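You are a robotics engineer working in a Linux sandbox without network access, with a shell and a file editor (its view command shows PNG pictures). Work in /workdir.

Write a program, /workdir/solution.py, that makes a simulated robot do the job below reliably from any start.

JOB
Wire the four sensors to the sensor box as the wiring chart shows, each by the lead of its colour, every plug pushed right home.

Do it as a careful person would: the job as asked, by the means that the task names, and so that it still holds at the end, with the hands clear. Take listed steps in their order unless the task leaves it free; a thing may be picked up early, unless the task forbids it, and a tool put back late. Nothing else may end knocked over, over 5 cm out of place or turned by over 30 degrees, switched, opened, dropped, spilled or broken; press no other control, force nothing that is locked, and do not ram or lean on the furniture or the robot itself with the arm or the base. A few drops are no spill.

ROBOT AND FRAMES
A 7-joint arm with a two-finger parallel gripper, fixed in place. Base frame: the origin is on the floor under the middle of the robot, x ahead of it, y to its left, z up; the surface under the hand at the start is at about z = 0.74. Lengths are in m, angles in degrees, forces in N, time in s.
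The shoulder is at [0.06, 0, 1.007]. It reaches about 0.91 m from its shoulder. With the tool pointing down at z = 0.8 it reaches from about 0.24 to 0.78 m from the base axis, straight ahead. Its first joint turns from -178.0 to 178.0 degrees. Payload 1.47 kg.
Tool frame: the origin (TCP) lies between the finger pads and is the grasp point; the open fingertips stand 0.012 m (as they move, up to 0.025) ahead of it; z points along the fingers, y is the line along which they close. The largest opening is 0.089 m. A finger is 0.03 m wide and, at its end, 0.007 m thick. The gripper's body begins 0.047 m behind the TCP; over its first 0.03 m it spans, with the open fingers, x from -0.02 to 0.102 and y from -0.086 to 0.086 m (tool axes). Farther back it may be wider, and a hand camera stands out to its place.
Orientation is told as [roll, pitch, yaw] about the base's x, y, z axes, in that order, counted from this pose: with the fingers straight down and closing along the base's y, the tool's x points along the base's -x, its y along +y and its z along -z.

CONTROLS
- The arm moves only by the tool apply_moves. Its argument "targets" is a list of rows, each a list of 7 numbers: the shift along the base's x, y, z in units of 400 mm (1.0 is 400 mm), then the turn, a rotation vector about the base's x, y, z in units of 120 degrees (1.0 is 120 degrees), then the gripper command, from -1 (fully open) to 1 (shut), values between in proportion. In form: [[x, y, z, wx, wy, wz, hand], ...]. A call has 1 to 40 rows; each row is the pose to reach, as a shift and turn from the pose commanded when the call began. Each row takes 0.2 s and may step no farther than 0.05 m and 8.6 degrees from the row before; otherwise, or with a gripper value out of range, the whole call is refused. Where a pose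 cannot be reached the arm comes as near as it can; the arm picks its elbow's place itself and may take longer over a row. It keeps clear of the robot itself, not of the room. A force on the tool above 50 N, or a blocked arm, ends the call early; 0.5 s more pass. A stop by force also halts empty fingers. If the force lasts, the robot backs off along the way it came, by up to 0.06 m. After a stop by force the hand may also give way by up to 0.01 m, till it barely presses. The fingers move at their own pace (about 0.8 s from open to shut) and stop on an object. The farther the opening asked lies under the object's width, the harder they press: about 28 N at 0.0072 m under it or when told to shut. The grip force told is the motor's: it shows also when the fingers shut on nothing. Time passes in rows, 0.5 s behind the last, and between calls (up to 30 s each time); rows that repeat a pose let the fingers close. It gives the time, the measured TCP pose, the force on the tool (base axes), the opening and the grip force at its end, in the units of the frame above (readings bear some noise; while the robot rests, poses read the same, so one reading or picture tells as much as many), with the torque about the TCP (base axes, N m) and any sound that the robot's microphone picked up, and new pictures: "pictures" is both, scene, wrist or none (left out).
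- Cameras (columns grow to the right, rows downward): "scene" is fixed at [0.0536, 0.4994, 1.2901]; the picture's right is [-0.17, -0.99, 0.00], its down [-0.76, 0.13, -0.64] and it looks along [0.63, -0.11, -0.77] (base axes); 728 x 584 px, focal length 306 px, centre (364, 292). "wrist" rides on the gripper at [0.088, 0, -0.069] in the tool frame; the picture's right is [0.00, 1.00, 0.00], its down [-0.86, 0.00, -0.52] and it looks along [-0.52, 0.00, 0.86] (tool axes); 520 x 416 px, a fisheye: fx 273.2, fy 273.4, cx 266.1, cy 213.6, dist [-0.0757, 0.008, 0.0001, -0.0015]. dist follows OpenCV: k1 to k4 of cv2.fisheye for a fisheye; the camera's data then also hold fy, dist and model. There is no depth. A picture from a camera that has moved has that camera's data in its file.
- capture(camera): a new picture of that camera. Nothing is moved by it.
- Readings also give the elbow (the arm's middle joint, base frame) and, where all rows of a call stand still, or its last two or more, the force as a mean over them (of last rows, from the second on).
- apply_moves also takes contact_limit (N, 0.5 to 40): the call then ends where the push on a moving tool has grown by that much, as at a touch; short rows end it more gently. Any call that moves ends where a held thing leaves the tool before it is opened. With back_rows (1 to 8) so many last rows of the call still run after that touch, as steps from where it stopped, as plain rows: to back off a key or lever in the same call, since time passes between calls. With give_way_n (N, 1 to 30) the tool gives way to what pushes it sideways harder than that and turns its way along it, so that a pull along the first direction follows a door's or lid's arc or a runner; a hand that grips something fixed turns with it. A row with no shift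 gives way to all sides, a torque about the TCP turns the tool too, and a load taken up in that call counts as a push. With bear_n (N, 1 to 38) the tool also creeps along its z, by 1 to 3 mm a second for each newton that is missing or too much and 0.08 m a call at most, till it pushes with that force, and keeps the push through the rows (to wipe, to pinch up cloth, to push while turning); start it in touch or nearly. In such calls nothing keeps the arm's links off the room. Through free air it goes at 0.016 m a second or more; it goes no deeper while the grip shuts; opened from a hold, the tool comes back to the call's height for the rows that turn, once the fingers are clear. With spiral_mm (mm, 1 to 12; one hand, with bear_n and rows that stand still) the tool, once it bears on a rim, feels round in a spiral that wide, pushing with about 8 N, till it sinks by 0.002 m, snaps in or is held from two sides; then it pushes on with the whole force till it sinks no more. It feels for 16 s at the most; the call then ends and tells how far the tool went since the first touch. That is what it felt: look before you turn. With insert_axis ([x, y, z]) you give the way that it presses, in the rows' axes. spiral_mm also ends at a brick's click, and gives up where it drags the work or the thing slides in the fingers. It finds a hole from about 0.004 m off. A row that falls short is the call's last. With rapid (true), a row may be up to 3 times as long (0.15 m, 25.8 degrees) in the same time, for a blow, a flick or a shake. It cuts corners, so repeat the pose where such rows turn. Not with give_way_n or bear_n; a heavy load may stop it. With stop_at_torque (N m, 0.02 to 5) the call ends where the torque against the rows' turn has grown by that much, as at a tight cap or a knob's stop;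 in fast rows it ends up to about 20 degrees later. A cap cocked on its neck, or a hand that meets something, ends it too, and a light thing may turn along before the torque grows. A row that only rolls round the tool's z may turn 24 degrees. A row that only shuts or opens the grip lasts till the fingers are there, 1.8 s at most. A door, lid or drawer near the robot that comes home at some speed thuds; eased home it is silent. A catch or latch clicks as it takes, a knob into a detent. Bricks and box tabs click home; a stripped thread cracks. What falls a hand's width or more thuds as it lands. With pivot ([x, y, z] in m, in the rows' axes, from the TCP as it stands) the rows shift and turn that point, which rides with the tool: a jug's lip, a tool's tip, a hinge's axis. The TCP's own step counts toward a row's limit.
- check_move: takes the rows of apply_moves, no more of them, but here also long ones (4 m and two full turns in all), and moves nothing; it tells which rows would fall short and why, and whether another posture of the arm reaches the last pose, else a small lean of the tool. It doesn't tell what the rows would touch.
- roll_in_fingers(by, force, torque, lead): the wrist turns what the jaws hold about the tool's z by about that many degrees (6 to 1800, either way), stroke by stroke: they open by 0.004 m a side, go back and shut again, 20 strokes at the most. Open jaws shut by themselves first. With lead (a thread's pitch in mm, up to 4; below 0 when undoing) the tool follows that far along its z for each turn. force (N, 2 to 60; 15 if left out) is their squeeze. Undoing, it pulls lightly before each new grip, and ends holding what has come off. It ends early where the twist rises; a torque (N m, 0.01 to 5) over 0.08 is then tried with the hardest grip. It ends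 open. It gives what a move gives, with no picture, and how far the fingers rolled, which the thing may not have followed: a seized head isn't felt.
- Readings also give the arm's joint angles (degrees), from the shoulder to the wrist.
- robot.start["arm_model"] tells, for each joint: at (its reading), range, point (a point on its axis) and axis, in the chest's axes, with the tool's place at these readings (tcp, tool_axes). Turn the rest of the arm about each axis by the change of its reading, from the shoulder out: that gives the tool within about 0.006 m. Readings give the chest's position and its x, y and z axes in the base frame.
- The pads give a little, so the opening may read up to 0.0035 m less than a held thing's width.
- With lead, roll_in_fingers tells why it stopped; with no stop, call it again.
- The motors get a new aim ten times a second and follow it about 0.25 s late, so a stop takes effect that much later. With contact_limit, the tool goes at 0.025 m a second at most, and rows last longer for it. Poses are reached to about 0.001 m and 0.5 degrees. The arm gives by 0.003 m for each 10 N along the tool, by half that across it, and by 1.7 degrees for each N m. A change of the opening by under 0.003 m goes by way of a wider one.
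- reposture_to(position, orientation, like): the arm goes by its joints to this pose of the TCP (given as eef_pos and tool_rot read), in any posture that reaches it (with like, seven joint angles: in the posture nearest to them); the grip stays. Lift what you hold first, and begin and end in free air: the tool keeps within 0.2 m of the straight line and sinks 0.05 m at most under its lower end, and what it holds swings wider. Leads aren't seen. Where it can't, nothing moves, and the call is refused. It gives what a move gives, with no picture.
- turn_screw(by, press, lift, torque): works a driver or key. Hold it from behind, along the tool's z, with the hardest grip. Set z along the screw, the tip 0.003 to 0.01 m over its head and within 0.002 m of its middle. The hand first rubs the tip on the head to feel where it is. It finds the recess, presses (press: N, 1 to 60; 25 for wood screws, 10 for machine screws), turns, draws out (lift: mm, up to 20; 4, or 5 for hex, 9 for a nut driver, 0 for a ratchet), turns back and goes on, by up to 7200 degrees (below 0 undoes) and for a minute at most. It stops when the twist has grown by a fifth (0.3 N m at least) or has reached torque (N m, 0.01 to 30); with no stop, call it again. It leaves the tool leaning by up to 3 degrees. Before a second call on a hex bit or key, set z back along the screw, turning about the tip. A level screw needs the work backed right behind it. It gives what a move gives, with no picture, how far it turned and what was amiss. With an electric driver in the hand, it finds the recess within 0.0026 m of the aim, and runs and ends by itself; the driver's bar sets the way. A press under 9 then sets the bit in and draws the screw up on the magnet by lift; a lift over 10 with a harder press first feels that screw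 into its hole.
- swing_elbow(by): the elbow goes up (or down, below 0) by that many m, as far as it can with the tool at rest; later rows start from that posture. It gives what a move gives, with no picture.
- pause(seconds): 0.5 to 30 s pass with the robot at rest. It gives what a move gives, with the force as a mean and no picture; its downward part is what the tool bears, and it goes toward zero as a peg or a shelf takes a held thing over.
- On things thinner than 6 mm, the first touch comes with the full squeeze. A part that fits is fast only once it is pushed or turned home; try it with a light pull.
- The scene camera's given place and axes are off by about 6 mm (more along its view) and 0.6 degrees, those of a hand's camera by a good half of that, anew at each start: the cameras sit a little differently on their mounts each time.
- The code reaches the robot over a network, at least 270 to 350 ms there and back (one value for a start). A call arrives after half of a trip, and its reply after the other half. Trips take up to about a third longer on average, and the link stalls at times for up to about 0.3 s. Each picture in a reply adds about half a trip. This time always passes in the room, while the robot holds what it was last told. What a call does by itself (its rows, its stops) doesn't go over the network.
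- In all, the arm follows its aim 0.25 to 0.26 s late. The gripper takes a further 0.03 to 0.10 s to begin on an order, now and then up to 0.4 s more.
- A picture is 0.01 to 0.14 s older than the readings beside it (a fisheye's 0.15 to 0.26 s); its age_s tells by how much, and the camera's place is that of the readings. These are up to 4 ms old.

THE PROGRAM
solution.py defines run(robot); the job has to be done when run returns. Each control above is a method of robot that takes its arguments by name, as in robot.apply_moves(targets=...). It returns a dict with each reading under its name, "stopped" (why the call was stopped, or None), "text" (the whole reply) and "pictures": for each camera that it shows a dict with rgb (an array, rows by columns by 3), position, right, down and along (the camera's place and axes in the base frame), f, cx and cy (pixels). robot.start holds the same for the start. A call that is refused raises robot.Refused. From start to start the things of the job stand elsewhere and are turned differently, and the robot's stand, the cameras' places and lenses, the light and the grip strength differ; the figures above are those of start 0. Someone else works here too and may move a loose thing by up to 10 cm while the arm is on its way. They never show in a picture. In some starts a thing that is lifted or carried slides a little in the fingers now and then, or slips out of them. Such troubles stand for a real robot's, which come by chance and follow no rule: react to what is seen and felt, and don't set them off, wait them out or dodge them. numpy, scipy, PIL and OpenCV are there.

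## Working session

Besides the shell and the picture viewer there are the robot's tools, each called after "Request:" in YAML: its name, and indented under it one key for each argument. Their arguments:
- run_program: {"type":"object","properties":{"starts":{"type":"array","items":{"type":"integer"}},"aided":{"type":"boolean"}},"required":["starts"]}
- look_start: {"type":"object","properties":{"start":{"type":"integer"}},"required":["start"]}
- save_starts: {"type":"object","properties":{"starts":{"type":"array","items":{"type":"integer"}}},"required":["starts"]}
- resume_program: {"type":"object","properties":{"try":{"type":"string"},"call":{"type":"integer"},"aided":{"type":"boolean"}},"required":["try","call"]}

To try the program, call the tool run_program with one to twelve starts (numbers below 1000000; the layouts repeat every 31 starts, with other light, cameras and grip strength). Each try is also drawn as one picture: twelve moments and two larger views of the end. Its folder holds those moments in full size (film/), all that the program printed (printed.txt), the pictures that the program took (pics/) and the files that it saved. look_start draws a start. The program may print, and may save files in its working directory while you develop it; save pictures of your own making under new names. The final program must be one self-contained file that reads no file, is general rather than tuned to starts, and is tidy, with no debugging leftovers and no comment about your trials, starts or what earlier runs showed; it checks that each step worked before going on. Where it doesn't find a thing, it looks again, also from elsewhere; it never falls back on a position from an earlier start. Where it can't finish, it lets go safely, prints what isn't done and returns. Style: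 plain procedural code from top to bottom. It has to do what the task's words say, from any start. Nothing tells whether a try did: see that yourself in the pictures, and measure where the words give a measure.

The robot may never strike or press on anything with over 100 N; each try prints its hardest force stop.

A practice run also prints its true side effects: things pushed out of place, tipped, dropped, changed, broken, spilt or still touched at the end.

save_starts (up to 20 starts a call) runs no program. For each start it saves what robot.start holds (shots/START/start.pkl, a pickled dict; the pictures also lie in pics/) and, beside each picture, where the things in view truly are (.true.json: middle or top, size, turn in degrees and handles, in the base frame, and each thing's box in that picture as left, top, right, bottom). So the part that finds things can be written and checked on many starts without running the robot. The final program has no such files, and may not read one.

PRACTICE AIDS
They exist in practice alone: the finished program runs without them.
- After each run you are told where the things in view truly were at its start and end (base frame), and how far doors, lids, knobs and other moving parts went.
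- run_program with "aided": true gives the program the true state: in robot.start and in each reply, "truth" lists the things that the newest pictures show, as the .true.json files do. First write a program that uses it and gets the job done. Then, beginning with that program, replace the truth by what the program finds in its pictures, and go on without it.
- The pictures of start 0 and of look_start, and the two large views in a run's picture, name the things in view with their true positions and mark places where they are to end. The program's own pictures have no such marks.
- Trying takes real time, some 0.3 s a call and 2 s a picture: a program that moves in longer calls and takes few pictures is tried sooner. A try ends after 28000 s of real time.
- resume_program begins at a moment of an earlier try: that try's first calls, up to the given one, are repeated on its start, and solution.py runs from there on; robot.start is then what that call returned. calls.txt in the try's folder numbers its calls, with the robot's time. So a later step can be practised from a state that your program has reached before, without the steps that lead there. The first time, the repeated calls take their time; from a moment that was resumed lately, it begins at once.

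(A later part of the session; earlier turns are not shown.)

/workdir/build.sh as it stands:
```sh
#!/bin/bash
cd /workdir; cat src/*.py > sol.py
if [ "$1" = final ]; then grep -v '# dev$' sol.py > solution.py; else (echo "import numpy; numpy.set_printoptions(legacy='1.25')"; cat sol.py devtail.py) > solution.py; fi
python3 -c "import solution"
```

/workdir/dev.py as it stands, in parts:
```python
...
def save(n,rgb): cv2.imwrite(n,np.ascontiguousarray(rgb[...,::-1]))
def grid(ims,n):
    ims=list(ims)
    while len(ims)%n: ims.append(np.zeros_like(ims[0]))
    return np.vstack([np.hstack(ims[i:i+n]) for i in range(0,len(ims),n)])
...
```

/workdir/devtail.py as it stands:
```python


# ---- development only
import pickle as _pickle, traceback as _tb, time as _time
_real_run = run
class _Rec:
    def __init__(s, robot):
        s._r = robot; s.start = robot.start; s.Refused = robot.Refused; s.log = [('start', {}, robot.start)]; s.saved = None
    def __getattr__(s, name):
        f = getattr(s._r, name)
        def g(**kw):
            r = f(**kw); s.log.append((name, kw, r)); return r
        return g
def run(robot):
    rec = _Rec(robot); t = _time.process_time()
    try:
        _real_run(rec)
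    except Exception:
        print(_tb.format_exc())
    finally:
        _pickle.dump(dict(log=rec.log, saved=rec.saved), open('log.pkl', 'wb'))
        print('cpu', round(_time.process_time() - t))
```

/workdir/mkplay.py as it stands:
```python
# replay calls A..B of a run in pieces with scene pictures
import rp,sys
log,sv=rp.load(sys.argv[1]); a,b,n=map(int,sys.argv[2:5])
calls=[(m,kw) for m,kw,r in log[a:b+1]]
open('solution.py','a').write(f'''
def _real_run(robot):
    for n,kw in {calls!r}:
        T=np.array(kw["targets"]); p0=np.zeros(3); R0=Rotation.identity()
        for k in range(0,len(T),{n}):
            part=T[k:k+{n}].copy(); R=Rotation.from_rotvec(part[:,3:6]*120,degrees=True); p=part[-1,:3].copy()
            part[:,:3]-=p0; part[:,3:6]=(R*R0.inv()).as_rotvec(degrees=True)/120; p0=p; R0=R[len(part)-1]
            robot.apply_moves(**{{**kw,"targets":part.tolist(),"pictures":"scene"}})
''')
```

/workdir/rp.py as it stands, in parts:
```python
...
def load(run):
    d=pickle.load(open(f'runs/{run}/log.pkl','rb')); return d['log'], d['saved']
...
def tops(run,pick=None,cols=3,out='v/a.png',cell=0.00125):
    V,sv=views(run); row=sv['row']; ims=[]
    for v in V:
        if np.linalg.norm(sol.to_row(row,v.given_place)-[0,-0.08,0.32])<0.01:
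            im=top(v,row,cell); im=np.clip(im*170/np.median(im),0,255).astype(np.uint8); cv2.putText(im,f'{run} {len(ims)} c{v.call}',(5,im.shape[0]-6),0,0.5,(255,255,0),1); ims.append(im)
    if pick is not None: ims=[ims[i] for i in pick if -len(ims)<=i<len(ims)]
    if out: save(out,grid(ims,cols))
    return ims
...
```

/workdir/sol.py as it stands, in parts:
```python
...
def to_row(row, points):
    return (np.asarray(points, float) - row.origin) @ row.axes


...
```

Request:
run_program:
  starts: [145,146,147,139,133,144,138,140,130,125,150,151]

```text
start 145: the program ran to its end; ended at 1203 s after 471 calls; force stops 0; side effects: none; picture: runs/030_start145/film.png
truly, at the start (base frame, m): green lead middle [0.558, 0.286, 0.743]; green plug middle [0.45, 0.356, 0.747], turned -134.0 degrees; green plug middle [0.481, 0.39, 0.747], turned 48.0 degrees; yellow lead middle [0.434, 0.32, 0.743]; yellow plug middle [0.386, 0.41, 0.747], turned 52.0 degrees; yellow plug middle [0.415, 0.446, 0.747], turned 51.0 degrees; purple lead middle [0.172, 0.57, 0.743]; purple plug middle [0.23, 0.456, 0.747], turned 39.0 degrees; purple plug middle [0.267, 0.484, 0.747], turned 40.0 degrees; orange lead middle [0.247, 0.603, 0.743]; orange plug middle [0.326, 0.503, 0.747], turned 51.0 degrees; orange plug middle [0.357, 0.537, 0.747], turned 50.0 degrees
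truly, at the end (base frame, m): green lead middle [0.292, 0.501, 0.761]; green plug middle [0.278, 0.667, 0.78], turned 142.0 degrees; green plug middle [0.458, 0.486, 0.78], turned 152.0 degrees; yellow lead middle [0.318, 0.48, 0.788]; yellow plug middle [0.399, 0.545, 0.781], turned 159.0 degrees; yellow plug middle [0.338, 0.606, 0.778], turned 143.0 degrees; purple lead middle [0.431, 0.339, 0.76]; purple plug middle [0.55, 0.395, 0.78], turned -40.0 degrees; purple plug middle [0.489, 0.456, 0.78], turned -14.0 degrees; orange lead middle [0.443, 0.35, 0.765]; orange plug middle [0.61, 0.335, 0.78], turned -38.0 degrees; orange plug middle [0.429, 0.515, 0.78], turned -11.0 degrees; blue case middle [0.679, 0.148, 0.748], turned -42.0 degrees; orange case middle [0.764, 0.233, 0.748], turned -49.0 degrees
truly, parts that move: brown mailer left inner wall turns from 90 (shut) to 0 (open) degrees: -0 at the start, -0 to -0 on the way, -0 at the end; brown mailer left wall top turns from 90 (shut) to 0 (open) degrees: -0 at the start, -0 to -0 on the way, -0 at the end
0 green DOOR [  79. -115.    7.] 92 0.0 
   slide -10 
1 green BOX 3 [-19. -89.   6.] -38 0.0 
2 purple BOX 4 [ -87. -157.    5.] -97 4.2 
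   slide 5 
3 purple AIR [236. -88.   7.] -43 0.0 
4 yellow BOX 1 [  -4. -124.    7.] 96 0.0 
   snagged
5 yellow FLOW [-304. -108.   18.] 46 0.7 
6 press [1] [(1, (0.1, 0.6), 0.0088)]
7 cable orange [-146. -102.    5.] 0.035 0.7
   aside [312.  -7.   0.] 0
8 orange TRAY [227. -69.   4.] -52 0.0 
   peck -1.5 0.5
9 orange BOX 2 [ 95. -36.   7.] 10 0.0 
10 press [0, 1, 2, 3, 4, 5, 6, 7] []
   press 1 [-0.9  9.1 -1.9] 11.0 False
11 All four sensors are wired to the box.
[-0.2, -1.0, 0.1, 0.3, -0.3, 0.6, 1.0, 0.5] [11.5, 11.0, 11.6, 11.6, 11.5, 11.6, 11.4, 11.1]
cpu 65

start 146: the program ran to its end; ended at 1242 s after 478 calls; force stops 0; side effects: none; picture: runs/030_start146/film.png
truly, at the start (base frame, m): green lead middle [0.524, 0.25, 0.744]; green plug middle [0.483, 0.371, 0.747], turned 6.0 degrees; green plug middle [0.528, 0.379, 0.747], turned 11.0 degrees; yellow lead middle [0.524, 0.204, 0.745]; yellow plug middle [0.424, 0.279, 0.747], turned -138.0 degrees; yellow plug middle [0.454, 0.315, 0.748], turned -125.0 degrees; purple lead middle [0.265, 0.543, 0.745]; purple plug middle [0.335, 0.437, 0.747], turned -137.0 degrees; purple plug middle [0.368, 0.467, 0.747], turned -135.0 degrees; orange lead middle [0.339, 0.506, 0.743]; orange plug middle [0.409, 0.399, 0.747], turned 47.0 degrees; orange plug middle [0.443, 0.431, 0.747], turned 45.0 degrees
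truly, at the end (base frame, m): green lead middle [0.365, 0.431, 0.769]; green plug middle [0.349, 0.596, 0.78], turned 129.0 degrees; green plug middle [0.529, 0.415, 0.78], turned 136.0 degrees; yellow lead middle [0.351, 0.419, 0.761]; yellow plug middle [0.409, 0.536, 0.78], turned 143.0 degrees; yellow plug middle [0.47, 0.474, 0.78], turned 140.0 degrees; purple lead middle [0.502, 0.27, 0.757]; purple plug middle [0.621, 0.324, 0.78], turned -41.0 degrees; purple plug middle [0.559, 0.385, 0.78], turned -43.0 degrees; orange lead middle [0.527, 0.274, 0.765]; orange plug middle [0.681, 0.264, 0.78], turned 124.0 degrees; orange plug middle [0.5, 0.444, 0.779], turned 136.0 degrees; blue case middle [0.75, 0.078, 0.748], turned -42.0 degrees; orange case middle [0.834, 0.163, 0.748], turned -49.0 degrees
truly, parts that move: brown mailer left inner wall turns from 90 (shut) to 0 (open) degrees: -0 at the start, -0 to -0 on the way, -0 at the end; brown mailer left wall top turns from 90 (shut) to 0 (open) degrees: -0 at the start, -0 to -0 on the way, -0 at the end
0 purple BOX 4 [-104.  -94.    7.] -89 2.6 R
1 purple AIR [242. -58.   6.] -32 0.0 
   peck 0 2.2
2 press [6] [(6, (-1.5, 0.62), 0.0084)]
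3 yellow FLOW [  10. -184.    7.] 84 0.0 
   slide 20 
4 yellow BOX 1 [  19. -115.    7.] -42 0.0 
5 cable orange [-108.  -65.    5.] 0.026 0.6
   aside [ 64. -87.   0.] -25
6 orange BOX 2 [ -54. -180.    4.] -139 5.8 R
   slide -19 
   edge [-199. -260.] True
7 orange TRAY [342. -38.   6.] -66 0.0 
8 cable green [ 162. -233.    3.] 0.249 9.0
   drag to [ 325. -180.    0.]
9 cable green [ 252. -131.    5.] 0.069 2.0
   aside [-170.   13.    0.] 50
10 green DOOR [ -11. -194.    7.] 127 0.0 
11 green BOX 3 [  3. -96.   6.] -48 0.0 
   peck 0 2.2
12 press [0, 1, 2, 3, 4, 5, 6, 7] []
   press 3 [ 0.5 -0.2 -2.6] 10.8 False
13 All four sensors are wired to the box.
[-0.9, -1.1, -0.6, -1.6, -1.1, -0.4, -1.5, -1.0] [11.3, 11.5, 11.5, 10.8, 11.1, 10.8, 10.6, 10.8]
cpu 75

start 147: the program ran to its end; ended at 1754 s after 687 calls; force stops 0; side effects: none; picture: runs/030_start147/film.png
truly, at the start (base frame, m): green lead middle [0.499, 0.219, 0.744]; green plug middle [0.402, 0.303, 0.747], turned -137.0 degrees; green plug middle [0.427, 0.322, 0.747], turned -134.0 degrees; yellow lead middle [0.467, 0.165, 0.744]; yellow plug middle [0.348, 0.205, 0.747], turned 65.0 degrees; yellow plug middle [0.357, 0.228, 0.747], turned 71.0 degrees; purple lead middle [0.251, 0.425, 0.752]; purple plug middle [0.333, 0.339, 0.747], turned -135.0 degrees; purple plug middle [0.366, 0.373, 0.747], turned 45.0 degrees; orange lead middle [0.125, 0.521, 0.743]; orange plug middle [0.232, 0.451, 0.747], turned -130.0 degrees; orange plug middle [0.25, 0.493, 0.747], turned 69.0 degrees; blue case middle [0.608, 0.078, 0.748], turned -42.0 degrees
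truly, at the end (base frame, m): green lead middle [0.245, 0.44, 0.764]; green plug middle [0.207, 0.596, 0.78], turned 114.0 degrees; green plug middle [0.389, 0.413, 0.779], turned -7.0 degrees; yellow lead middle [0.211, 0.419, 0.76]; yellow plug middle [0.267, 0.536, 0.78], turned -48.0 degrees; yellow plug middle [0.329, 0.474, 0.78], turned 140.0 degrees; purple lead middle [0.374, 0.267, 0.762]; purple plug middle [0.478, 0.324, 0.781], turned -41.0 degrees; purple plug middle [0.417, 0.385, 0.781], turned -40.0 degrees; orange lead middle [0.385, 0.305, 0.767]; orange plug middle [0.539, 0.264, 0.78], turned 133.0 degrees; orange plug middle [0.357, 0.444, 0.778], turned 136.0 degrees; blue case middle [0.608, 0.078, 0.748], turned -42.0 degrees; orange case middle [0.693, 0.163, 0.748], turned -49.0 degrees
truly, parts that move: brown mailer left inner wall turns from 90 (shut) to 0 (open) degrees: -0 at the start, -0 to -0 on the way, -0 at the end; brown mailer left front ear turns from 90 (shut) to 0 (open) degrees: -0 at the start, -0 to -0 on the way, -0 at the end; brown mailer left wall top turns from 90 (shut) to 0 (open) degrees: -0 at the start, -0 to -0 on the way, -0 at the end
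0 green DOOR [ 83. -85.   7.] 88 0.0 
1 green BOX 3 [  5. -97.   6.] -53 0.0 
2 press [4] [(4, (-0.9, 0.63), 0.0087)]
3 purple AIR [  44. -176.    6.] -108 0.0 
4 purple BOX 4 [ 92. -49.   6.] 13 0.0 
5 orange TRAY [-108.  -70.    5.] -57 3.2 R
6 orange BOX 2 [ 50. -47.   6.] 29 6.1 
   carry stopped stopped in row 3: the force on the tool changed by [ 69. -79.  63.]
   aside [ -47. -109.    0.] 0
   held back
7 cable orange [ 138. -187.   23.] 0.113 8.6
   drag to [ 215. -180.    0.]
8 cable orange [ 198. -180.   11.] 0.098 3.0
   aside [-152.   89.    0.] 25
9 afresh orange
   pulled [  0.1 -25.3   0.2] 0.0148
10 orange BOX 2 [ 22. -78.   6.] -45 5.1 
   peck 0 2.2
11 press [3, 4] [(4, (2.7, 0.09), 0.0108), (3, (-1.7, 0.55), 0.0083)]
   press 3 [-0.4  9.3 -2.5] 10.9 False
   empty 4
12 afresh green
   pulled [  0.1 -25.7   0.2] 0.0149
13 green BOX 3 [-119.  -50.    6.] 83 3.9 R
   no nose 0.0153
   peck 0 -1.2
14 cable yellow [161. -95.  64.] 0.25 9.1
   cable width 0.0 0.1
15 cable yellow [160. -96.  64.] 0.25 19.1
   cable width 0.0 -0.0
16 cable yellow [ 155. -142.    5.] 0.028 21.2
   aside [-100.  -18.    0.] 0
17 yellow BOX 1 [ -24. -189.    7.] 125 1.8 
18 yellow FLOW [-271. -103.    6.] 46 0.0 
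19 press [0, 1, 2, 3, 4, 5, 6, 7] []
   press 3 [ 0.2  0.6 -1.4] 24.5 False
   press 4 [-0.6  3.  -1.9] 10.2 False
   press 5 [-0.2  9.4 -1.8] 11.1 False
20 press [3] [(3, (-2.7, 0.65), 0.0245)]
   press 3 [ 0.2  0.7 -1.7] 25.6 False
21 All four sensors are wired to the box.
[-1.3, -0.8, -1.0, -2.5, -2.0, -0.1, 0.0, -0.5] [10.8, 11.3, 10.6, 25.6, 10.2, 11.1, 11.1, 11.0]
cpu 112

start 139: the program ran to its end; ended at 1707 s after 626 calls; force stops 0; side effects: none; picture: runs/030_start139/film.png
truly, at the start (base frame, m): green lead middle [0.541, 0.33, 0.744]; green plug middle [0.46, 0.401, 0.747], turned -121.0 degrees; green plug middle [0.483, 0.441, 0.747], turned 60.0 degrees; yellow lead middle [0.56, 0.266, 0.743]; yellow plug middle [0.433, 0.278, 0.747], turned 81.0 degrees; yellow plug middle [0.445, 0.322, 0.748], turned -14.0 degrees; purple lead middle [0.174, 0.51, 0.743]; purple plug middle [0.27, 0.424, 0.747], turned 60.0 degrees; purple plug middle [0.294, 0.463, 0.747], turned 61.0 degrees; orange lead middle [0.232, 0.572, 0.743]; orange plug middle [0.344, 0.51, 0.747], turned 73.0 degrees; orange plug middle [0.359, 0.553, 0.747], turned 72.0 degrees; blue case middle [0.679, 0.148, 0.748], turned -42.0 degrees
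truly, at the end (base frame, m): green lead middle [0.314, 0.523, 0.769]; green plug middle [0.459, 0.486, 0.78], turned 140.0 degrees; green plug middle [0.278, 0.666, 0.78], turned -43.0 degrees; yellow lead middle [0.309, 0.472, 0.756]; yellow plug middle [0.338, 0.606, 0.78], turned 24.0 degrees; yellow plug middle [0.399, 0.545, 0.778], turned -39.0 degrees; purple lead middle [0.437, 0.336, 0.775]; purple plug middle [0.488, 0.456, 0.781], turned 126.0 degrees; purple plug middle [0.55, 0.395, 0.781], turned 135.0 degrees; orange lead middle [0.447, 0.348, 0.758]; orange plug middle [0.61, 0.335, 0.78], turned 121.0 degrees; orange plug middle [0.429, 0.515, 0.779], turned 147.0 degrees; blue case middle [0.679, 0.148, 0.748], turned -42.0 degrees; orange case middle [0.764, 0.233, 0.748], turned -49.0 degrees
truly, parts that move: brown mailer left inner wall turns from 90 (shut) to 0 (open) degrees: -0 at the start, -0 to -0 on the way, -0 at the end; brown mailer left wall top turns from 90 (shut) to 0 (open) degrees: -0 at the start, -0 to -0 on the way, -0 at the end
0 yellow FLOW [ 126. -196.    8.] 119 0.0 
1 press [1] [(1, (-0.9, 0.63), 0.0088)]
2 yellow BOX 1 [  16. -151.    7.] -53 0.0 
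3 purple AIR [ -37. -177.    6.] -76 2.5 
   short 0.0047
4 orange TRAY [-53. -70.   6.] -64 2.9 
   slide -25 
5 orange BOX 2 [  33. -108.    7.] 44 0.0 
6 purple AIR [ -30. -177.    7.] -74 0.7 
   short 0.0046
7 purple AIR [ -27. -179.    7.] -72 5.9 
   short 0.005
8 cable purple [-123. -146.    5.] 0.025 1.1
   aside [84. -7.  0.] -50
9 press [2] [(2, (3.5, 0.09), 0.0101)]
   empty 2
10 cable yellow [ -23. -128.    7.] 0.026 0.3
   aside [-229.    5.    0.] 0
11 yellow BOX 1 [-312.  -72.    7.] 54 0.0 
12 green BOX 3 [ 84. -52.   7.] 50 2.8 
13 afresh green
   pulled [  0.1 -24.4  -0.5] 0.0145
   peck 0 -1.2
14 cable green [-101.  -83.   13.] 0.034 0.9
   aside [-101.   -4.    0.] 0
15 green DOOR [-279. -107.    6.] 118 0.0 
16 cable purple [ -70. -175.    4.] 0.05 1.2
   aside [86. 67.  0.] 25
   held back
17 purple BOX 4 [130. -98.   6.] -83 0.0 
18 press [1] [(1, (-2.7, 0.64), 0.0109)]
   press 1 [-0.8  8.4 -1.3] 10.4 False
19 purple AIR [181. -34.   7.] -23 0.0 
20 press [0, 1, 2, 3, 4, 5, 6, 7] []
   press 0 [-1.5 -0.  -3.1] 10.6 False
   press 3 [-0.3  8.1 -1.1] 10.9 False
21 All four sensors are wired to the box.
[-1.1, -1.3, -1.4, -1.0, -0.5, -0.5, 0.2, -0.1] [10.6, 10.9, 10.8, 10.9, 11.3, 11.6, 11.6, 11.7]
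cpu 127

start 133: the program ran to its end; ended at 1092 s after 424 calls; force stops 0; side effects: none; picture: runs/030_start133/film.png
truly, at the start (base frame, m): green lead middle [0.502, 0.261, 0.745]; green plug middle [0.416, 0.353, 0.747], turned -146.0 degrees; green plug middle [0.45, 0.381, 0.747], turned -146.0 degrees; yellow lead middle [0.486, 0.189, 0.745]; yellow plug middle [0.368, 0.244, 0.747], turned 53.0 degrees; yellow plug middle [0.397, 0.279, 0.747], turned 55.0 degrees; purple lead middle [0.232, 0.421, 0.743]; purple plug middle [0.3, 0.312, 0.747], turned 43.0 degrees; purple plug middle [0.334, 0.343, 0.747], turned 45.0 degrees; orange lead middle [0.257, 0.586, 0.743]; orange plug middle [0.296, 0.464, 0.747], turned 30.0 degrees; orange plug middle [0.337, 0.486, 0.747], turned 29.0 degrees
truly, at the end (base frame, m): green lead middle [0.293, 0.43, 0.761]; green plug middle [0.278, 0.596, 0.78], turned 139.0 degrees; green plug middle [0.459, 0.415, 0.78], turned 140.0 degrees; yellow lead middle [0.279, 0.422, 0.76]; yellow plug middle [0.338, 0.536, 0.78], turned 138.0 degrees; yellow plug middle [0.399, 0.475, 0.781], turned -161.0 degrees; purple lead middle [0.432, 0.267, 0.762]; purple plug middle [0.55, 0.324, 0.78], turned -42.0 degrees; purple plug middle [0.488, 0.385, 0.781], turned -16.0 degrees; orange lead middle [0.444, 0.278, 0.768]; orange plug middle [0.61, 0.264, 0.78], turned 49.0 degrees; orange plug middle [0.429, 0.445, 0.78], turned 134.0 degrees; blue case middle [0.679, 0.078, 0.748], turned -42.0 degrees; orange case middle [0.764, 0.163, 0.748], turned -49.0 degrees
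truly, parts that move: brown mailer left inner wall turns from 90 (shut) to 0 (open) degrees: -0 at the start, -0 to -0 on the way, -0 at the end; brown mailer left outer wall turns from 90 (shut) to 0 (open) degrees: -0 at the start, -0 to -0 on the way, -0 at the end; brown mailer left wall top turns from 90 (shut) to 0 (open) degrees: -0 at the start, -0 to -0 on the way, -0 at the end
0 green DOOR [  9. -86.   7.] 79 0.0 
1 green BOX 3 [-45. -49.   6.] -24 0.0 
2 purple BOX 4 [  11. -158.    6.] -93 1.1 
   short 0.0045
3 purple BOX 4 [  11. -160.    5.] -91 5.4 
   slide 15 
4 purple AIR [254. -75.   5.] -36 0.0 
5 orange TRAY [-104. -105.    6.] -107 0.0 
6 orange BOX 2 [ 87. -61.   7.] 26 0.1 
7 yellow BOX 1 [  10. -190.    7.] 135 4.2 
   slide 25 stopped
8 yellow FLOW [-181.  -29.    6.] 16 1.0 
9 press [0, 1, 2, 3, 4, 5, 6, 7] []
   press 2 [-0.3  9.7 -1.3] 11.3 False
10 All four sensors are wired to the box.
[-0.8, -0.9, -1.0, -0.4, -0.6, 0.5, -0.5, 0.0] [11.7, 11.7, 11.3, 11.5, 11.4, 11.4, 11.9, 11.7]
cpu 54

start 144: the program ran to its end; ended at 1296 s after 494 calls; force stops 0; side effects: none; picture: runs/030_start144/film.png
truly, at the start (base frame, m): green lead middle [0.694, 0.113, 0.745]; green plug middle [0.631, 0.224, 0.747], turned 21.0 degrees; green plug middle [0.678, 0.242, 0.747], turned 13.0 degrees; yellow lead middle [0.706, 0.085, 0.745]; yellow plug middle [0.578, 0.111, 0.748], turned 66.0 degrees; yellow plug middle [0.601, 0.154, 0.748], turned -19.0 degrees; purple lead middle [0.303, 0.418, 0.745]; purple plug middle [0.377, 0.311, 0.748], turned -66.0 degrees; purple plug middle [0.399, 0.34, 0.748], turned 16.0 degrees; orange lead middle [0.396, 0.354, 0.743]; orange plug middle [0.496, 0.273, 0.747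], turned -119.0 degrees; orange plug middle [0.518, 0.314, 0.747], turned 60.0 degrees
truly, at the end (base frame, m): green lead middle [0.444, 0.356, 0.765]; green plug middle [0.419, 0.525, 0.78], turned -45.0 degrees; green plug middle [0.6, 0.345, 0.78], turned 132.0 degrees; yellow lead middle [0.42, 0.349, 0.761]; yellow plug middle [0.479, 0.465, 0.78], turned 135.0 degrees; yellow plug middle [0.541, 0.404, 0.78], turned 171.0 degrees; purple lead middle [0.57, 0.201, 0.759]; purple plug middle [0.691, 0.253, 0.78], turned -44.0 degrees; purple plug middle [0.63, 0.315, 0.78], turned -40.0 degrees; orange lead middle [0.585, 0.208, 0.766]; orange plug middle [0.752, 0.193, 0.78], turned -44.0 degrees; orange plug middle [0.571, 0.374, 0.78], turned 132.0 degrees; blue case middle [0.82, 0.007, 0.748], turned -42.0 degrees; orange case middle [0.905, 0.092, 0.748], turned -49.0 degrees
truly, parts that move: brown mailer left inner wall turns from 90 (shut) to 0 (open) degrees: -0 at the start, -0 to -0 on the way, -0 at the end
0 yellow BOX 1 [ 131. -161.    8.] 113 0.0 
1 yellow FLOW [-225. -116.    4.] 50 2.9 
   short 0.0058
2 cable yellow [-160. -171.   14.] 0.035 10.5
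   aside [-41.  52.   0.] 0
3 yellow FLOW [-261.  -58.    6.] 50 0.0 
4 purple AIR [ -80. -181.    8.] -83 4.4 
   snagged
   carry stopped stopped in row 10: the force on the tool changed b [-118. -133.  216.]
   aside [160. -53.   0.] 0
5 purple AIR [  70. -180.    6.] -84 0.0 
6 purple BOX 4 [  22. -112.    7.] 35 1.0 
7 cable green [191. -75.   5.] 0.037 0.7
   aside [-364.  -31.    0.] 0
8 green BOX 3 [ 185. -123.    4.] -72 0.5 
   slide 24 
   peck 0 -1.2
9 cable green [-177.  -93.   23.] 0.036 0.4
   aside [-27. -40.   0.] 25
10 green DOOR [-206.  -51.    4.] -10 0.0 
11 orange BOX 2 [ -3. -73.   7.] -67 2.4 R
   slide 10 
12 orange TRAY [232. -99.   6.] -44 0.0 
13 press [0, 1, 2, 3, 4, 5, 6, 7] []
14 All four sensors are wired to the box.
[-0.1, -0.4, -0.6, -0.4, -0.3, 0.3, 0.3, 0.0] [10.8, 10.7, 11.3, 11.3, 10.7, 11.2, 10.8, 11.4]
cpu 84

start 138: the program ran to its end; ended at 1498 s after 599 calls; force stops 0; side effects: none; picture: runs/030_start138/film.png
truly, at the start (base frame, m): green lead middle [0.583, 0.2, 0.747]; green plug middle [0.497, 0.293, 0.747], turned 46.0 degrees; green plug middle [0.54, 0.312, 0.748], turned -16.0 degrees; yellow lead middle [0.516, 0.169, 0.743]; yellow plug middle [0.4, 0.225, 0.747], turned 60.0 degrees; yellow plug middle [0.424, 0.255, 0.747], turned 57.0 degrees; purple lead middle [0.301, 0.408, 0.743]; purple plug middle [0.412, 0.344, 0.747], turned 72.0 degrees; purple plug middle [0.428, 0.387, 0.747], turned 73.0 degrees; orange lead middle [0.184, 0.527, 0.743]; orange plug middle [0.292, 0.459, 0.747], turned 71.0 degrees; orange plug middle [0.309, 0.502, 0.747], turned 69.0 degrees; blue case middle [0.679, 0.078, 0.748], turned -42.0 degrees
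truly, at the end (base frame, m): green lead middle [0.31, 0.448, 0.759]; green plug middle [0.278, 0.596, 0.78], turned -47.0 degrees; green plug middle [0.459, 0.415, 0.779], turned 142.0 degrees; yellow lead middle [0.277, 0.426, 0.764]; yellow plug middle [0.399, 0.474, 0.78], turned 135.0 degrees; yellow plug middle [0.338, 0.536, 0.78], turned 133.0 degrees; purple lead middle [0.433, 0.267, 0.76]; purple plug middle [0.55, 0.324, 0.78], turned 51.0 degrees; purple plug middle [0.489, 0.385, 0.78], turned -29.0 degrees; orange lead middle [0.44, 0.288, 0.763]; orange plug middle [0.609, 0.264, 0.779], turned 142.0 degrees; orange plug middle [0.429, 0.445, 0.78], turned -44.0 degrees; blue case middle [0.679, 0.078, 0.748], turned -42.0 degrees; orange case middle [0.764, 0.163, 0.748], turned -49.0 degrees
truly, parts that move: brown mailer left inner wall turns from 90 (shut) to 0 (open) degrees: -0 at the start, -0 to -0 on the way, -0 at the end; brown mailer left wall top turns from 90 (shut) to 0 (open) degrees: -0 at the start, -0 to -0 on the way, -0 at the end
0 green DOOR [108. -77.   9.] 91 0.0 
1 green BOX 3 [ -40. -127.    7.] -79 0.0 
2 orange BOX 2 [-121.  -50.    5.] -65 0.0 
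3 orange TRAY [ 140. -113.    6.] -45 6.4 R
   no nose 0.0146
   no hole [-0.7 -2.7 -7.2]
   aside [-57. -18.   0.] -50
4 orange TRAY [205. -61.   7.] -48 0.0 
5 cable yellow [ 195. -170.    5.] 0.064 1.9
   aside [-6. 54.  0.] -25
6 purple AIR [ 63. -89.   7.] -64 0.3 
   slide 25 
   carry stopped stopped in row 8: the force on the tool changed by [  52. -102.  192.]
   aside [-75. -73.   0.] -25
   held back
7 press [3] [(3, (3.3, 0.09), 0.0097)]
   empty 3
8 orange BOX 2 [-34. -38.   3.] 26 1.0 
9 cable purple [ -33. -172.    4.] 0.043 1.0
   aside [55. 48.  0.] 25
10 cable yellow [ 187. -163.    8.] 0.056 1.5
   aside [-358.   40.    0.] 50
11 yellow BOX 1 [-242. -187.    4.] 129 0.0 
12 yellow FLOW [-292.  -79.    5.] 32 0.0 
13 purple AIR [100. -65.   7.] -52 0.0 
14 purple BOX 4 [ 83. -22.   7.] 4 0.0 
15 press [0, 1, 2, 3, 4, 5, 6, 7] []
   press 7 [ 0.7  9.6 -1.1] 11.1 False
16 All four sensors are wired to the box.
[-0.7, -0.5, -0.6, -0.5, -0.9, -0.1, -0.7, -1.8] [11.1, 11.3, 11.4, 11.4, 11.2, 11.9, 11.7, 11.1]
cpu 98

start 140: the program ran to its end; ended at 1098 s after 441 calls; force stops 0; side effects: none; picture: runs/030_start140/film.png
truly, at the start (base frame, m): green lead middle [0.678, 0.24, 0.743]; green plug middle [0.566, 0.286, 0.747], turned -113.0 degrees; green plug middle [0.582, 0.329, 0.747], turned 70.0 degrees; yellow lead middle [0.643, 0.139, 0.743]; yellow plug middle [0.521, 0.178, 0.747], turned 66.0 degrees; yellow plug middle [0.543, 0.218, 0.747], turned 63.0 degrees; purple lead middle [0.276, 0.401, 0.743]; purple plug middle [0.362, 0.307, 0.747], turned 54.0 degrees; purple plug middle [0.39, 0.344, 0.747], turned 55.0 degrees; orange lead middle [0.396, 0.505, 0.743]; orange plug middle [0.459, 0.393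, 0.747], turned 42.0 degrees; orange plug middle [0.494, 0.422, 0.747], turned 40.0 degrees
truly, at the end (base frame, m): green lead middle [0.396, 0.399, 0.758]; green plug middle [0.384, 0.561, 0.78], turned -157.0 degrees; green plug middle [0.565, 0.38, 0.78], turned -171.0 degrees; yellow lead middle [0.388, 0.381, 0.762]; yellow plug middle [0.444, 0.5, 0.78], turned -49.0 degrees; yellow plug middle [0.505, 0.439, 0.781], turned -134.0 degrees; purple lead middle [0.537, 0.232, 0.763]; purple plug middle [0.656, 0.289, 0.78], turned 90.0 degrees; purple plug middle [0.595, 0.35, 0.78], turned 132.0 degrees; orange lead middle [0.549, 0.243, 0.771]; orange plug middle [0.716, 0.229, 0.78], turned 85.0 degrees; orange plug middle [0.535, 0.409, 0.78], turned -42.0 degrees; blue case middle [0.785, 0.042, 0.748], turned -42.0 degrees; orange case middle [0.87, 0.127, 0.748], turned -49.0 degrees
truly, parts that move: brown mailer left inner wall turns from 90 (shut) to 0 (open) degrees: -0 at the start, -0 to -0 on the way, -0 at the end; brown mailer left outer wall turns from 90 (shut) to 0 (open) degrees: -0 at the start, -0 to -0 on the way, -0 at the end; brown mailer left wall top turns from 90 (shut) to 0 (open) degrees: -0 at the start, -0 to -0 on the way, -0 at the end
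0 purple AIR [ -45. -208.    6.] -82 0.0 
1 purple BOX 4 [ -7. -78.   7.] 35 0.0 
2 green DOOR [ 64. -93.   7.] 115 0.0 
   slide -15 
3 green BOX 3 [-22. -80.   7.] -37 2.2 
4 orange TRAY [-38. -84.   6.] -95 0.0 
5 orange BOX 2 [114. -19.   7.] 12 2.4 R
6 yellow BOX 1 [  86. -153.    9.] 105 0.0 
   snagged
   carry stopped stopped in row 6: the force on the tool changed by [ 120. -132.  149.]
   aside [-127.  -54.    0.] -25
7 yellow BOX 1 [ -38. -192.    4.] 103 0.0 
   peck 0 -1.2
8 yellow FLOW [-178.  -37.    6.] 11 1.0 
9 press [0, 1, 2, 3, 4, 5, 6, 7] []
10 All four sensors are wired to the box.
[-0.6, -0.9, -0.2, -0.4, -0.8, 0.0, 0.3, -0.4] [10.9, 10.8, 10.9, 11.0, 11.0, 11.2, 11.1, 10.9]
cpu 51

start 130: the program ran to its end; ended at 1125 s after 428 calls; force stops 0; side effects: none; picture: runs/030_start130/film.png
truly, at the start (base frame, m): green lead middle [0.602, 0.065, 0.745]; green plug middle [0.53, 0.171, 0.748], turned -141.0 degrees; green plug middle [0.573, 0.189, 0.747], turned -157.0 degrees; yellow lead middle [0.537, 0.102, 0.743]; yellow plug middle [0.423, 0.154, 0.747], turned 52.0 degrees; yellow plug middle [0.447, 0.195, 0.747], turned 153.0 degrees; purple lead middle [0.215, 0.372, 0.743]; purple plug middle [0.276, 0.259, 0.747], turned 40.0 degrees; purple plug middle [0.312, 0.288, 0.747], turned -149.0 degrees; orange lead middle [0.354, 0.441, 0.743]; orange plug middle [0.401, 0.331, 0.747], turned 20.0 degrees; orange plug middle [0.445, 0.346, 0.747], turned 20.0 degrees
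truly, at the end (base frame, m): green lead middle [0.364, 0.289, 0.76]; green plug middle [0.349, 0.454, 0.78], turned 140.0 degrees; green plug middle [0.529, 0.274, 0.78], turned -62.0 degrees; yellow lead middle [0.353, 0.275, 0.761]; yellow plug middle [0.409, 0.394, 0.781], turned -53.0 degrees; yellow plug middle [0.47, 0.333, 0.781], turned -173.0 degrees; purple lead middle [0.507, 0.121, 0.762]; purple plug middle [0.621, 0.182, 0.78], turned -43.0 degrees; purple plug middle [0.56, 0.244, 0.78], turned 136.0 degrees; orange lead middle [0.52, 0.133, 0.769]; orange plug middle [0.681, 0.122, 0.781], turned 30.0 degrees; orange plug middle [0.5, 0.303, 0.78], turned 104.0 degrees; blue case middle [0.75, -0.064, 0.748], turned -42.0 degrees; orange case middle [0.834, 0.021, 0.748], turned -49.0 degrees
truly, parts that move: brown mailer left inner wall turns from 90 (shut) to 0 (open) degrees: -0 at the start, -0 to -0 on the way, -0 at the end; brown mailer left outer wall turns from 90 (shut) to 0 (open) degrees: -0 at the start, -0 to -0 on the way, -0 at the end; brown mailer left wall top turns from 90 (shut) to 0 (open) degrees: -0 at the start, -0 to -0 on the way, -0 at the end
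0 green DOOR [ 69. -80.   7.] 73 0.9 
   slide 15 
1 green BOX 3 [ -20. -123.    5.] -57 0.0 
2 purple AIR [-123. -210.    5.] -97 0.0 
3 purple BOX 4 [  72. -112.    4.] 24 0.0 
4 cable orange [-285.  -43.    4.] 0.151 5.3
   drag to [-315. -110.    0.]
5 orange TRAY [-114.  -86.    6.] -96 0.0 
6 cable orange [ 169. -185.   24.] 0.056 1.4
   cable width 0.0008 -0.2
7 orange BOX 2 [113. -97.   8.] 22 0.0 
8 yellow BOX 1 [ -16. -149.    6.] 99 0.2 
   slide 10 
9 yellow FLOW [-179.  -31.    7.] 13 1.0 
10 press [0, 1, 2, 3, 4, 5, 6, 7] []
11 All four sensors are wired to the box.
[0.7, 0.1, 0.2, 0.3, -0.1, 1.4, 0.0, 0.6] [10.9, 10.8, 11.5, 10.9, 10.8, 11.3, 11.1, 11.1]
cpu 65

start 125: the program ran to its end; ended at 727 s after 241 calls; force stops 0; side effects: st purple lead a on the floor; st purple lead b on the floor; picture: runs/030_start125/film.png
truly, at the start (base frame, m): green lead middle [0.654, 0.123, 0.744]; green plug middle [0.602, 0.238, 0.747], turned -163.0 degrees; green plug middle [0.635, 0.25, 0.747], turned -164.0 degrees; yellow lead middle [0.578, 0.131, 0.745]; yellow plug middle [0.472, 0.199, 0.747], turned -132.0 degrees; yellow plug middle [0.499, 0.234, 0.747], turned -135.0 degrees; purple lead middle [0.307, 0.457, 0.743]; purple plug middle [0.346, 0.335, 0.747], turned 29.0 degrees; purple plug middle [0.387, 0.357, 0.747], turned -154.0 degrees; orange lead middle [0.485, 0.406, 0.743]; orange plug middle [0.551, 0.296, 0.747], turned 44.0 degrees; orange plug middle [0.586, 0.326, 0.747], turned 42.0 degrees
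truly, at the end (base frame, m): green lead middle [0.438, 0.356, 0.762]; green plug middle [0.419, 0.525, 0.78], turned -49.0 degrees; green plug middle [0.6, 0.344, 0.78], turned -139.0 degrees; yellow lead middle [0.437, 0.335, 0.768]; yellow plug middle [0.48, 0.465, 0.78], turned 135.0 degrees; yellow plug middle [0.541, 0.403, 0.781], turned 144.0 degrees; purple lead middle [0.294, 0.108, 0.004]; orange lead middle [0.586, 0.209, 0.762]; orange plug middle [0.751, 0.193, 0.78], turned 130.0 degrees; orange plug middle [0.571, 0.374, 0.781], turned 127.0 degrees; blue case middle [0.82, 0.007, 0.748], turned -42.0 degrees
truly, parts that move: brown mailer left inner wall turns from 90 (shut) to 0 (open) degrees: -0 at the start, -0 to -0 on the way, -0 at the end; brown mailer left wall top turns from 90 (shut) to 0 (open) degrees: -0 at the start, -0 to -0 on the way, -0 at the end
0 yellow FLOW [   6. -211.    7.] 93 0.0 
1 yellow BOX 1 [ 102. -122.   15.] -60 2.5 R
2 cable purple [-196. -141.    4.] 0.028 0.5
   aside [133. -12.   0.] 25
3 cable orange [-87. -71.   5.] 0.079 2.4
   aside [205. -27.   0.] 0
4 orange TRAY [241. -73.   7.] -69 0.0 
5 orange BOX 2 [ 68. -77.   8.] 23 0.0 
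6 green BOX 3 [ 81. -36.   7.] 45 0.0 
7 green DOOR [-226. -106.    5.] 52 0.0 
8 nothing to grip
9 nothing to grip
10 nothing to grip
11 nothing to grip
12 Not finished: no loose lead was found where it can be gripped. Without a plug: BOX 4, AIR.
cpu 56

start 150: the program ran to its end; ended at 1379 s after 538 calls; force stops 0; side effects: none; picture: runs/030_start150/film.png
truly, at the start (base frame, m): green lead middle [0.62, 0.186, 0.743]; green plug middle [0.519, 0.261, 0.747], turned -144.0 degrees; green plug middle [0.548, 0.294, 0.747], turned 43.0 degrees; yellow lead middle [0.536, 0.138, 0.743]; yellow plug middle [0.427, 0.216, 0.747], turned -136.0 degrees; yellow plug middle [0.467, 0.238, 0.747], turned -133.0 degrees; purple lead middle [0.191, 0.466, 0.743]; purple plug middle [0.258, 0.357, 0.747], turned 43.0 degrees; purple plug middle [0.292, 0.388, 0.747], turned -145.0 degrees; orange lead middle [0.357, 0.485, 0.743]; orange plug middle [0.4, 0.366, 0.747], turned 28.0 degrees; orange plug middle [0.441, 0.386, 0.747], turned 27.0 degrees
truly, at the end (base frame, m): green lead middle [0.329, 0.394, 0.761]; green plug middle [0.313, 0.56, 0.78], turned 141.0 degrees; green plug middle [0.494, 0.38, 0.78], turned 142.0 degrees; yellow lead middle [0.32, 0.379, 0.765]; yellow plug middle [0.373, 0.501, 0.781], turned -49.0 degrees; yellow plug middle [0.435, 0.439, 0.781], turned -47.0 degrees; purple lead middle [0.46, 0.239, 0.763]; purple plug middle [0.585, 0.288, 0.78], turned 38.0 degrees; purple plug middle [0.524, 0.35, 0.78], turned 130.0 degrees; orange lead middle [0.48, 0.242, 0.77]; orange plug middle [0.646, 0.228, 0.78], turned 105.0 degrees; orange plug middle [0.464, 0.409, 0.78], turned 139.0 degrees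; blue case middle [0.714, 0.042, 0.748], turned -42.0 degrees; orange case middle [0.799, 0.127, 0.748], turned -49.0 degrees
truly, parts that move: brown mailer left inner wall turns from 90 (shut) to 0 (open) degrees: -0 at the start, -0 to -0 on the way, -0 at the end; brown mailer left wall top turns from 90 (shut) to 0 (open) degrees: -0 at the start, -0 to -0 on the way, -0 at the end
0 purple AIR [-103. -201.    6.] -93 0.0 
1 purple BOX 4 [-104. -115.    6.] 56 0.0 
2 cable green [174. -84.   5.] 0.027 0.6
   aside [-129.  -72.    0.] 0
3 green DOOR [ -13. -127.    5.] 70 0.0 
   slide 15 
4 green BOX 3 [-89. -92.   7.] -36 0.0 
5 press [4] [(4, (-0.2, 0.7), 0.009)]
6 orange TRAY [ -10. -102.    9.] -109 0.0 
   slide -5 
7 cable orange [ 183. -205.   16.] 0.084 2.4
   aside [67. 18.  0.] -50
8 orange BOX 2 [210. -35.   8.] -3 0.6 
9 yellow BOX 1 [  62. -134.    8.] 88 0.0 
   snagged
   carry stopped stopped in row 7: the force on the tool changed by [ 100. -124.  172.]
   aside [-187.   29.    0.] 0
10 yellow BOX 1 [ -95. -161.    2.] 126 2.2 
   peck 0 -2.9
11 press [2] [(2, (-1.0, 0.65), 0.0088)]
12 cable yellow [ -80. -207.    4.] 0.075 2.8
   aside [9. 5. 0.] -25
13 yellow FLOW [-141.  -91.    7.] 26 0.0 
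14 press [0, 1, 2, 3, 4, 5, 6, 7] []
15 All four sensors are wired to the box.
[-0.1, -0.1, -0.1, -0.3, 0.1, 0.7, 0.6, 0.6] [11.5, 12.1, 11.6, 11.2, 11.6, 11.7, 11.8, 11.3]
cpu 85

start 151: the program ran to its end; ended at 1204 s after 499 calls; force stops 0; side effects: none; picture: runs/030_start151/film.png
truly, at the start (base frame, m): green lead middle [0.669, 0.252, 0.743]; green plug middle [0.548, 0.288, 0.747], turned -114.0 degrees; green plug middle [0.565, 0.33, 0.747], turned 68.0 degrees; yellow lead middle [0.602, 0.153, 0.743]; yellow plug middle [0.483, 0.201, 0.747], turned 62.0 degrees; yellow plug middle [0.508, 0.24, 0.747], turned 58.0 degrees; purple lead middle [0.212, 0.488, 0.743]; purple plug middle [0.304, 0.4, 0.747], turned 57.0 degrees; purple plug middle [0.33, 0.438, 0.747], turned 76.0 degrees; orange lead middle [0.381, 0.475, 0.743]; orange plug middle [0.402, 0.349, 0.747], turned 22.0 degrees; orange plug middle [0.445, 0.365, 0.747], turned 21.0 degrees
truly, at the end (base frame, m): green lead middle [0.371, 0.426, 0.768]; green plug middle [0.349, 0.596, 0.78], turned 143.0 degrees; green plug middle [0.53, 0.415, 0.78], turned -167.0 degrees; yellow lead middle [0.38, 0.402, 0.759]; yellow plug middle [0.408, 0.535, 0.778], turned -16.0 degrees; yellow plug middle [0.47, 0.474, 0.78], turned 140.0 degrees; purple lead middle [0.501, 0.269, 0.763]; purple plug middle [0.621, 0.323, 0.78], turned -36.0 degrees; purple plug middle [0.559, 0.385, 0.78], turned -42.0 degrees; orange lead middle [0.523, 0.295, 0.762]; orange plug middle [0.681, 0.264, 0.78], turned 111.0 degrees; orange plug middle [0.5, 0.445, 0.78], turned 118.0 degrees; blue case middle [0.75, 0.078, 0.748], turned -42.0 degrees; orange case middle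 [0.834, 0.163, 0.748], turned -49.0 degrees
truly, parts that move: brown mailer left inner wall turns from 90 (shut) to 0 (open) degrees: -0 at the start, -0 to -0 on the way, -0 at the end; brown mailer left wall top turns from 90 (shut) to 0 (open) degrees: -0 at the start, -0 to -0 on the way, -0 at the end; brown mailer left outer wall turns from 90 (shut) to 0 (open) degrees: -0 at the start, -0 to -0 on the way, -0 at the end
0 yellow BOX 1 [ 102. -162.    7.] 102 0.0 
1 yellow FLOW [-249. -139.    5.] 59 0.2 
2 orange BOX 2 [  20. -123.    7.] -115 0.0 
   no snap 0.010076045894987147
   press 3 [-0.   6.2 -2.8] 11.6 True
3 orange TRAY [ 224. -107.    6.] -54 0.0 
   no snap 0.01431952889825621
   press 7 [-0.5  8.7 -2.1] 11.1 True
4 green DOOR [ 104. -103.    8.] 115 0.0 
5 green BOX 3 [  22. -105.   13.] -57 0.0 
   peck 0 -1.2
6 cable purple [-184. -198.    4.] 0.027 0.6
   aside [225.  93.   0.] 0
   held back
7 purple AIR [ 13. -77.  38.] -65 1.1 
   snagged
8 purple BOX 4 [  44. -129.    6.] 48 1.0 
9 press [0, 1, 2, 3, 4, 5, 6, 7] []
   press 1 [-0.4  9.8 -1. ] 35.1 False
10 All four sensors are wired to the box.
[-0.4, -2.1, -0.5, -0.5, -0.7, 0.6, 0.3, -0.4] [11.2, 35.1, 11.1, 11.2, 11.2, 11.4, 11.2, 11.1]
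cpu 53
```

```bash
cd /workdir && python3 -c "
import rp
from dev import *
ims=rp.tops('030_start125',pick=[2,3,4,5,6,7],out=None)+rp.tops('030_start151',pick=[6,7,8,9,10],out=None)+rp.tops('030_start147',pick=[-1],out=None)
save('v/a.png',grid(ims,3))"
```

```text
(no output)
```

View /workdir/v/a.png

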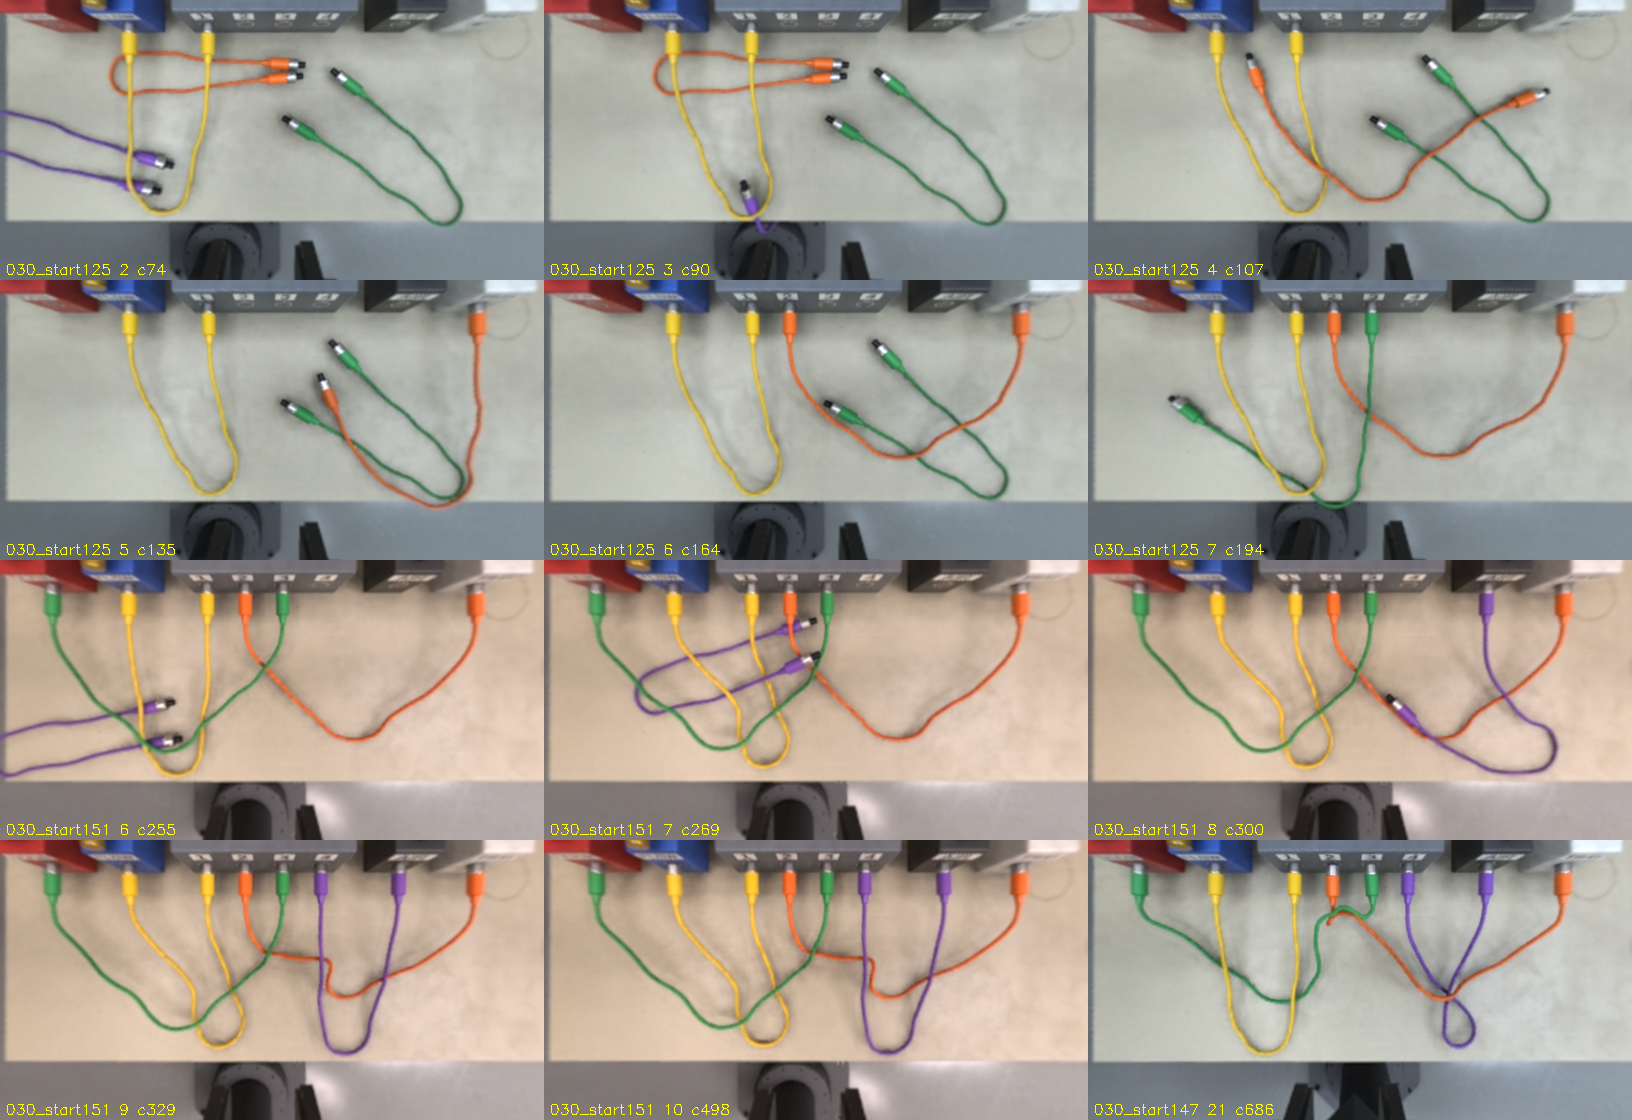

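```bash
cd /workdir && ./build.sh && python3 - <<'E'
import rp,sol,numpy as np
np.set_printoptions(legacy='1.25',suppress=True)
log,sv=rp.load('030_start125')
for i,(n,kw,r) in enumerate(log):
    if 79<i<89 and 'eef_pos' in r: print(i,n,len(kw.get('targets',[])),{k:v for k,v in kw.items() if k in('contact_limit',)},str(r['stopped'])[:20],(sol.to_row(sv['row'],r['eef_pos'])*1000).round(),r['tool_rot'],r['ft_force'],r['gripper_width'],r.get('heard',''))
E
```

```text
80 apply_moves 2 {} None [-197. -141.   25.] [0.0, -0.1, -62.0] [0.3, 0.5, -0.4] 0.0173 
81 apply_moves 5 {} None [-197. -141.   25.] [0.0, -0.2, -62.0] [0.3, 0.0, 0.2] 0.0039 
82 apply_moves 14 {'contact_limit': 4} None [ -36. -149.  114.] [0.0, -0.2, -36.9] [-0.2, 1.0, -0.9] 0.0039 
83 apply_moves 4 {'contact_limit': 4} None [ -64. -153.   59.] [-0.1, -0.2, -36.9] [-1.1, -0.6, 0.4] 0.0039 
84 apply_moves 8 {'contact_limit': 3} None [ -63. -152.   28.] [0.0, -0.3, -36.9] [0.5, -1.2, 0.6] 0.0039 
85 apply_moves 4 {} None [ -63. -152.   28.] [0.0, -0.3, -36.9] [-0.1, 0.1, -0.3] 0.0262 
86 apply_moves 3 {'contact_limit': 8} None [ -64. -153.   40.] [0.0, -0.3, -36.9] [0.0, -1.2, -0.3] 0.0262 
87 apply_moves 6 {} None [ -64. -150.  184.] [0.0, -0.3, -36.9] [0.0, 0.8, -0.3] 0.0262 
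88 reposture_to 0 {} None [-130. -250.  205.] [0.0, 19.9, -135.0] [-1.1, 0.7, 0.7] 0.0262 
```

```bash
cd /workdir && ./build.sh && python3 mkplay.py 030_start125 82 87 4
```

```text
(no output)
```

Request:
resume_program:
  try: "030_start125"
  call: 81

```text
start 125: the program ran to its end; ended at 270 s after 11 calls; force stops 0; side effects: st purple lead a on the floor; st purple lead b on the floor; picture: runs/031_start125/film.png
truly, at the start (base frame, m): green lead middle [0.654, 0.123, 0.744]; green plug middle [0.602, 0.238, 0.747], turned -163.0 degrees; green plug middle [0.635, 0.25, 0.747], turned -164.0 degrees; yellow lead middle [0.578, 0.131, 0.745]; yellow plug middle [0.472, 0.199, 0.747], turned -132.0 degrees; yellow plug middle [0.499, 0.234, 0.747], turned -135.0 degrees; purple lead middle [0.307, 0.457, 0.743]; purple plug middle [0.346, 0.335, 0.747], turned 29.0 degrees; purple plug middle [0.387, 0.357, 0.747], turned -154.0 degrees; orange lead middle [0.485, 0.406, 0.743]; orange plug middle [0.551, 0.296, 0.747], turned 44.0 degrees; orange plug middle [0.586, 0.326, 0.747], turned 42.0 degrees
truly, at the end (base frame, m): green lead middle [0.599, 0.128, 0.743]; green plug middle [0.544, 0.254, 0.747], turned -168.0 degrees; green plug middle [0.626, 0.253, 0.748], turned -174.0 degrees; yellow lead middle [0.438, 0.336, 0.764]; yellow plug middle [0.48, 0.465, 0.78], turned 137.0 degrees; yellow plug middle [0.541, 0.404, 0.78], turned 131.0 degrees; orange lead middle [0.489, 0.408, 0.743]; orange plug middle [0.572, 0.316, 0.747], turned -130.0 degrees; orange plug middle [0.586, 0.326, 0.747], turned 43.0 degrees; wiring chart middle [0.76, 0.507, 0.873], turned -40.0 degrees
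truly, parts that move: brown mailer left inner wall turns from 90 (shut) to 0 (open) degrees: -0 at the start, -0 to -0 on the way, -0 at the end
cpu 0
```

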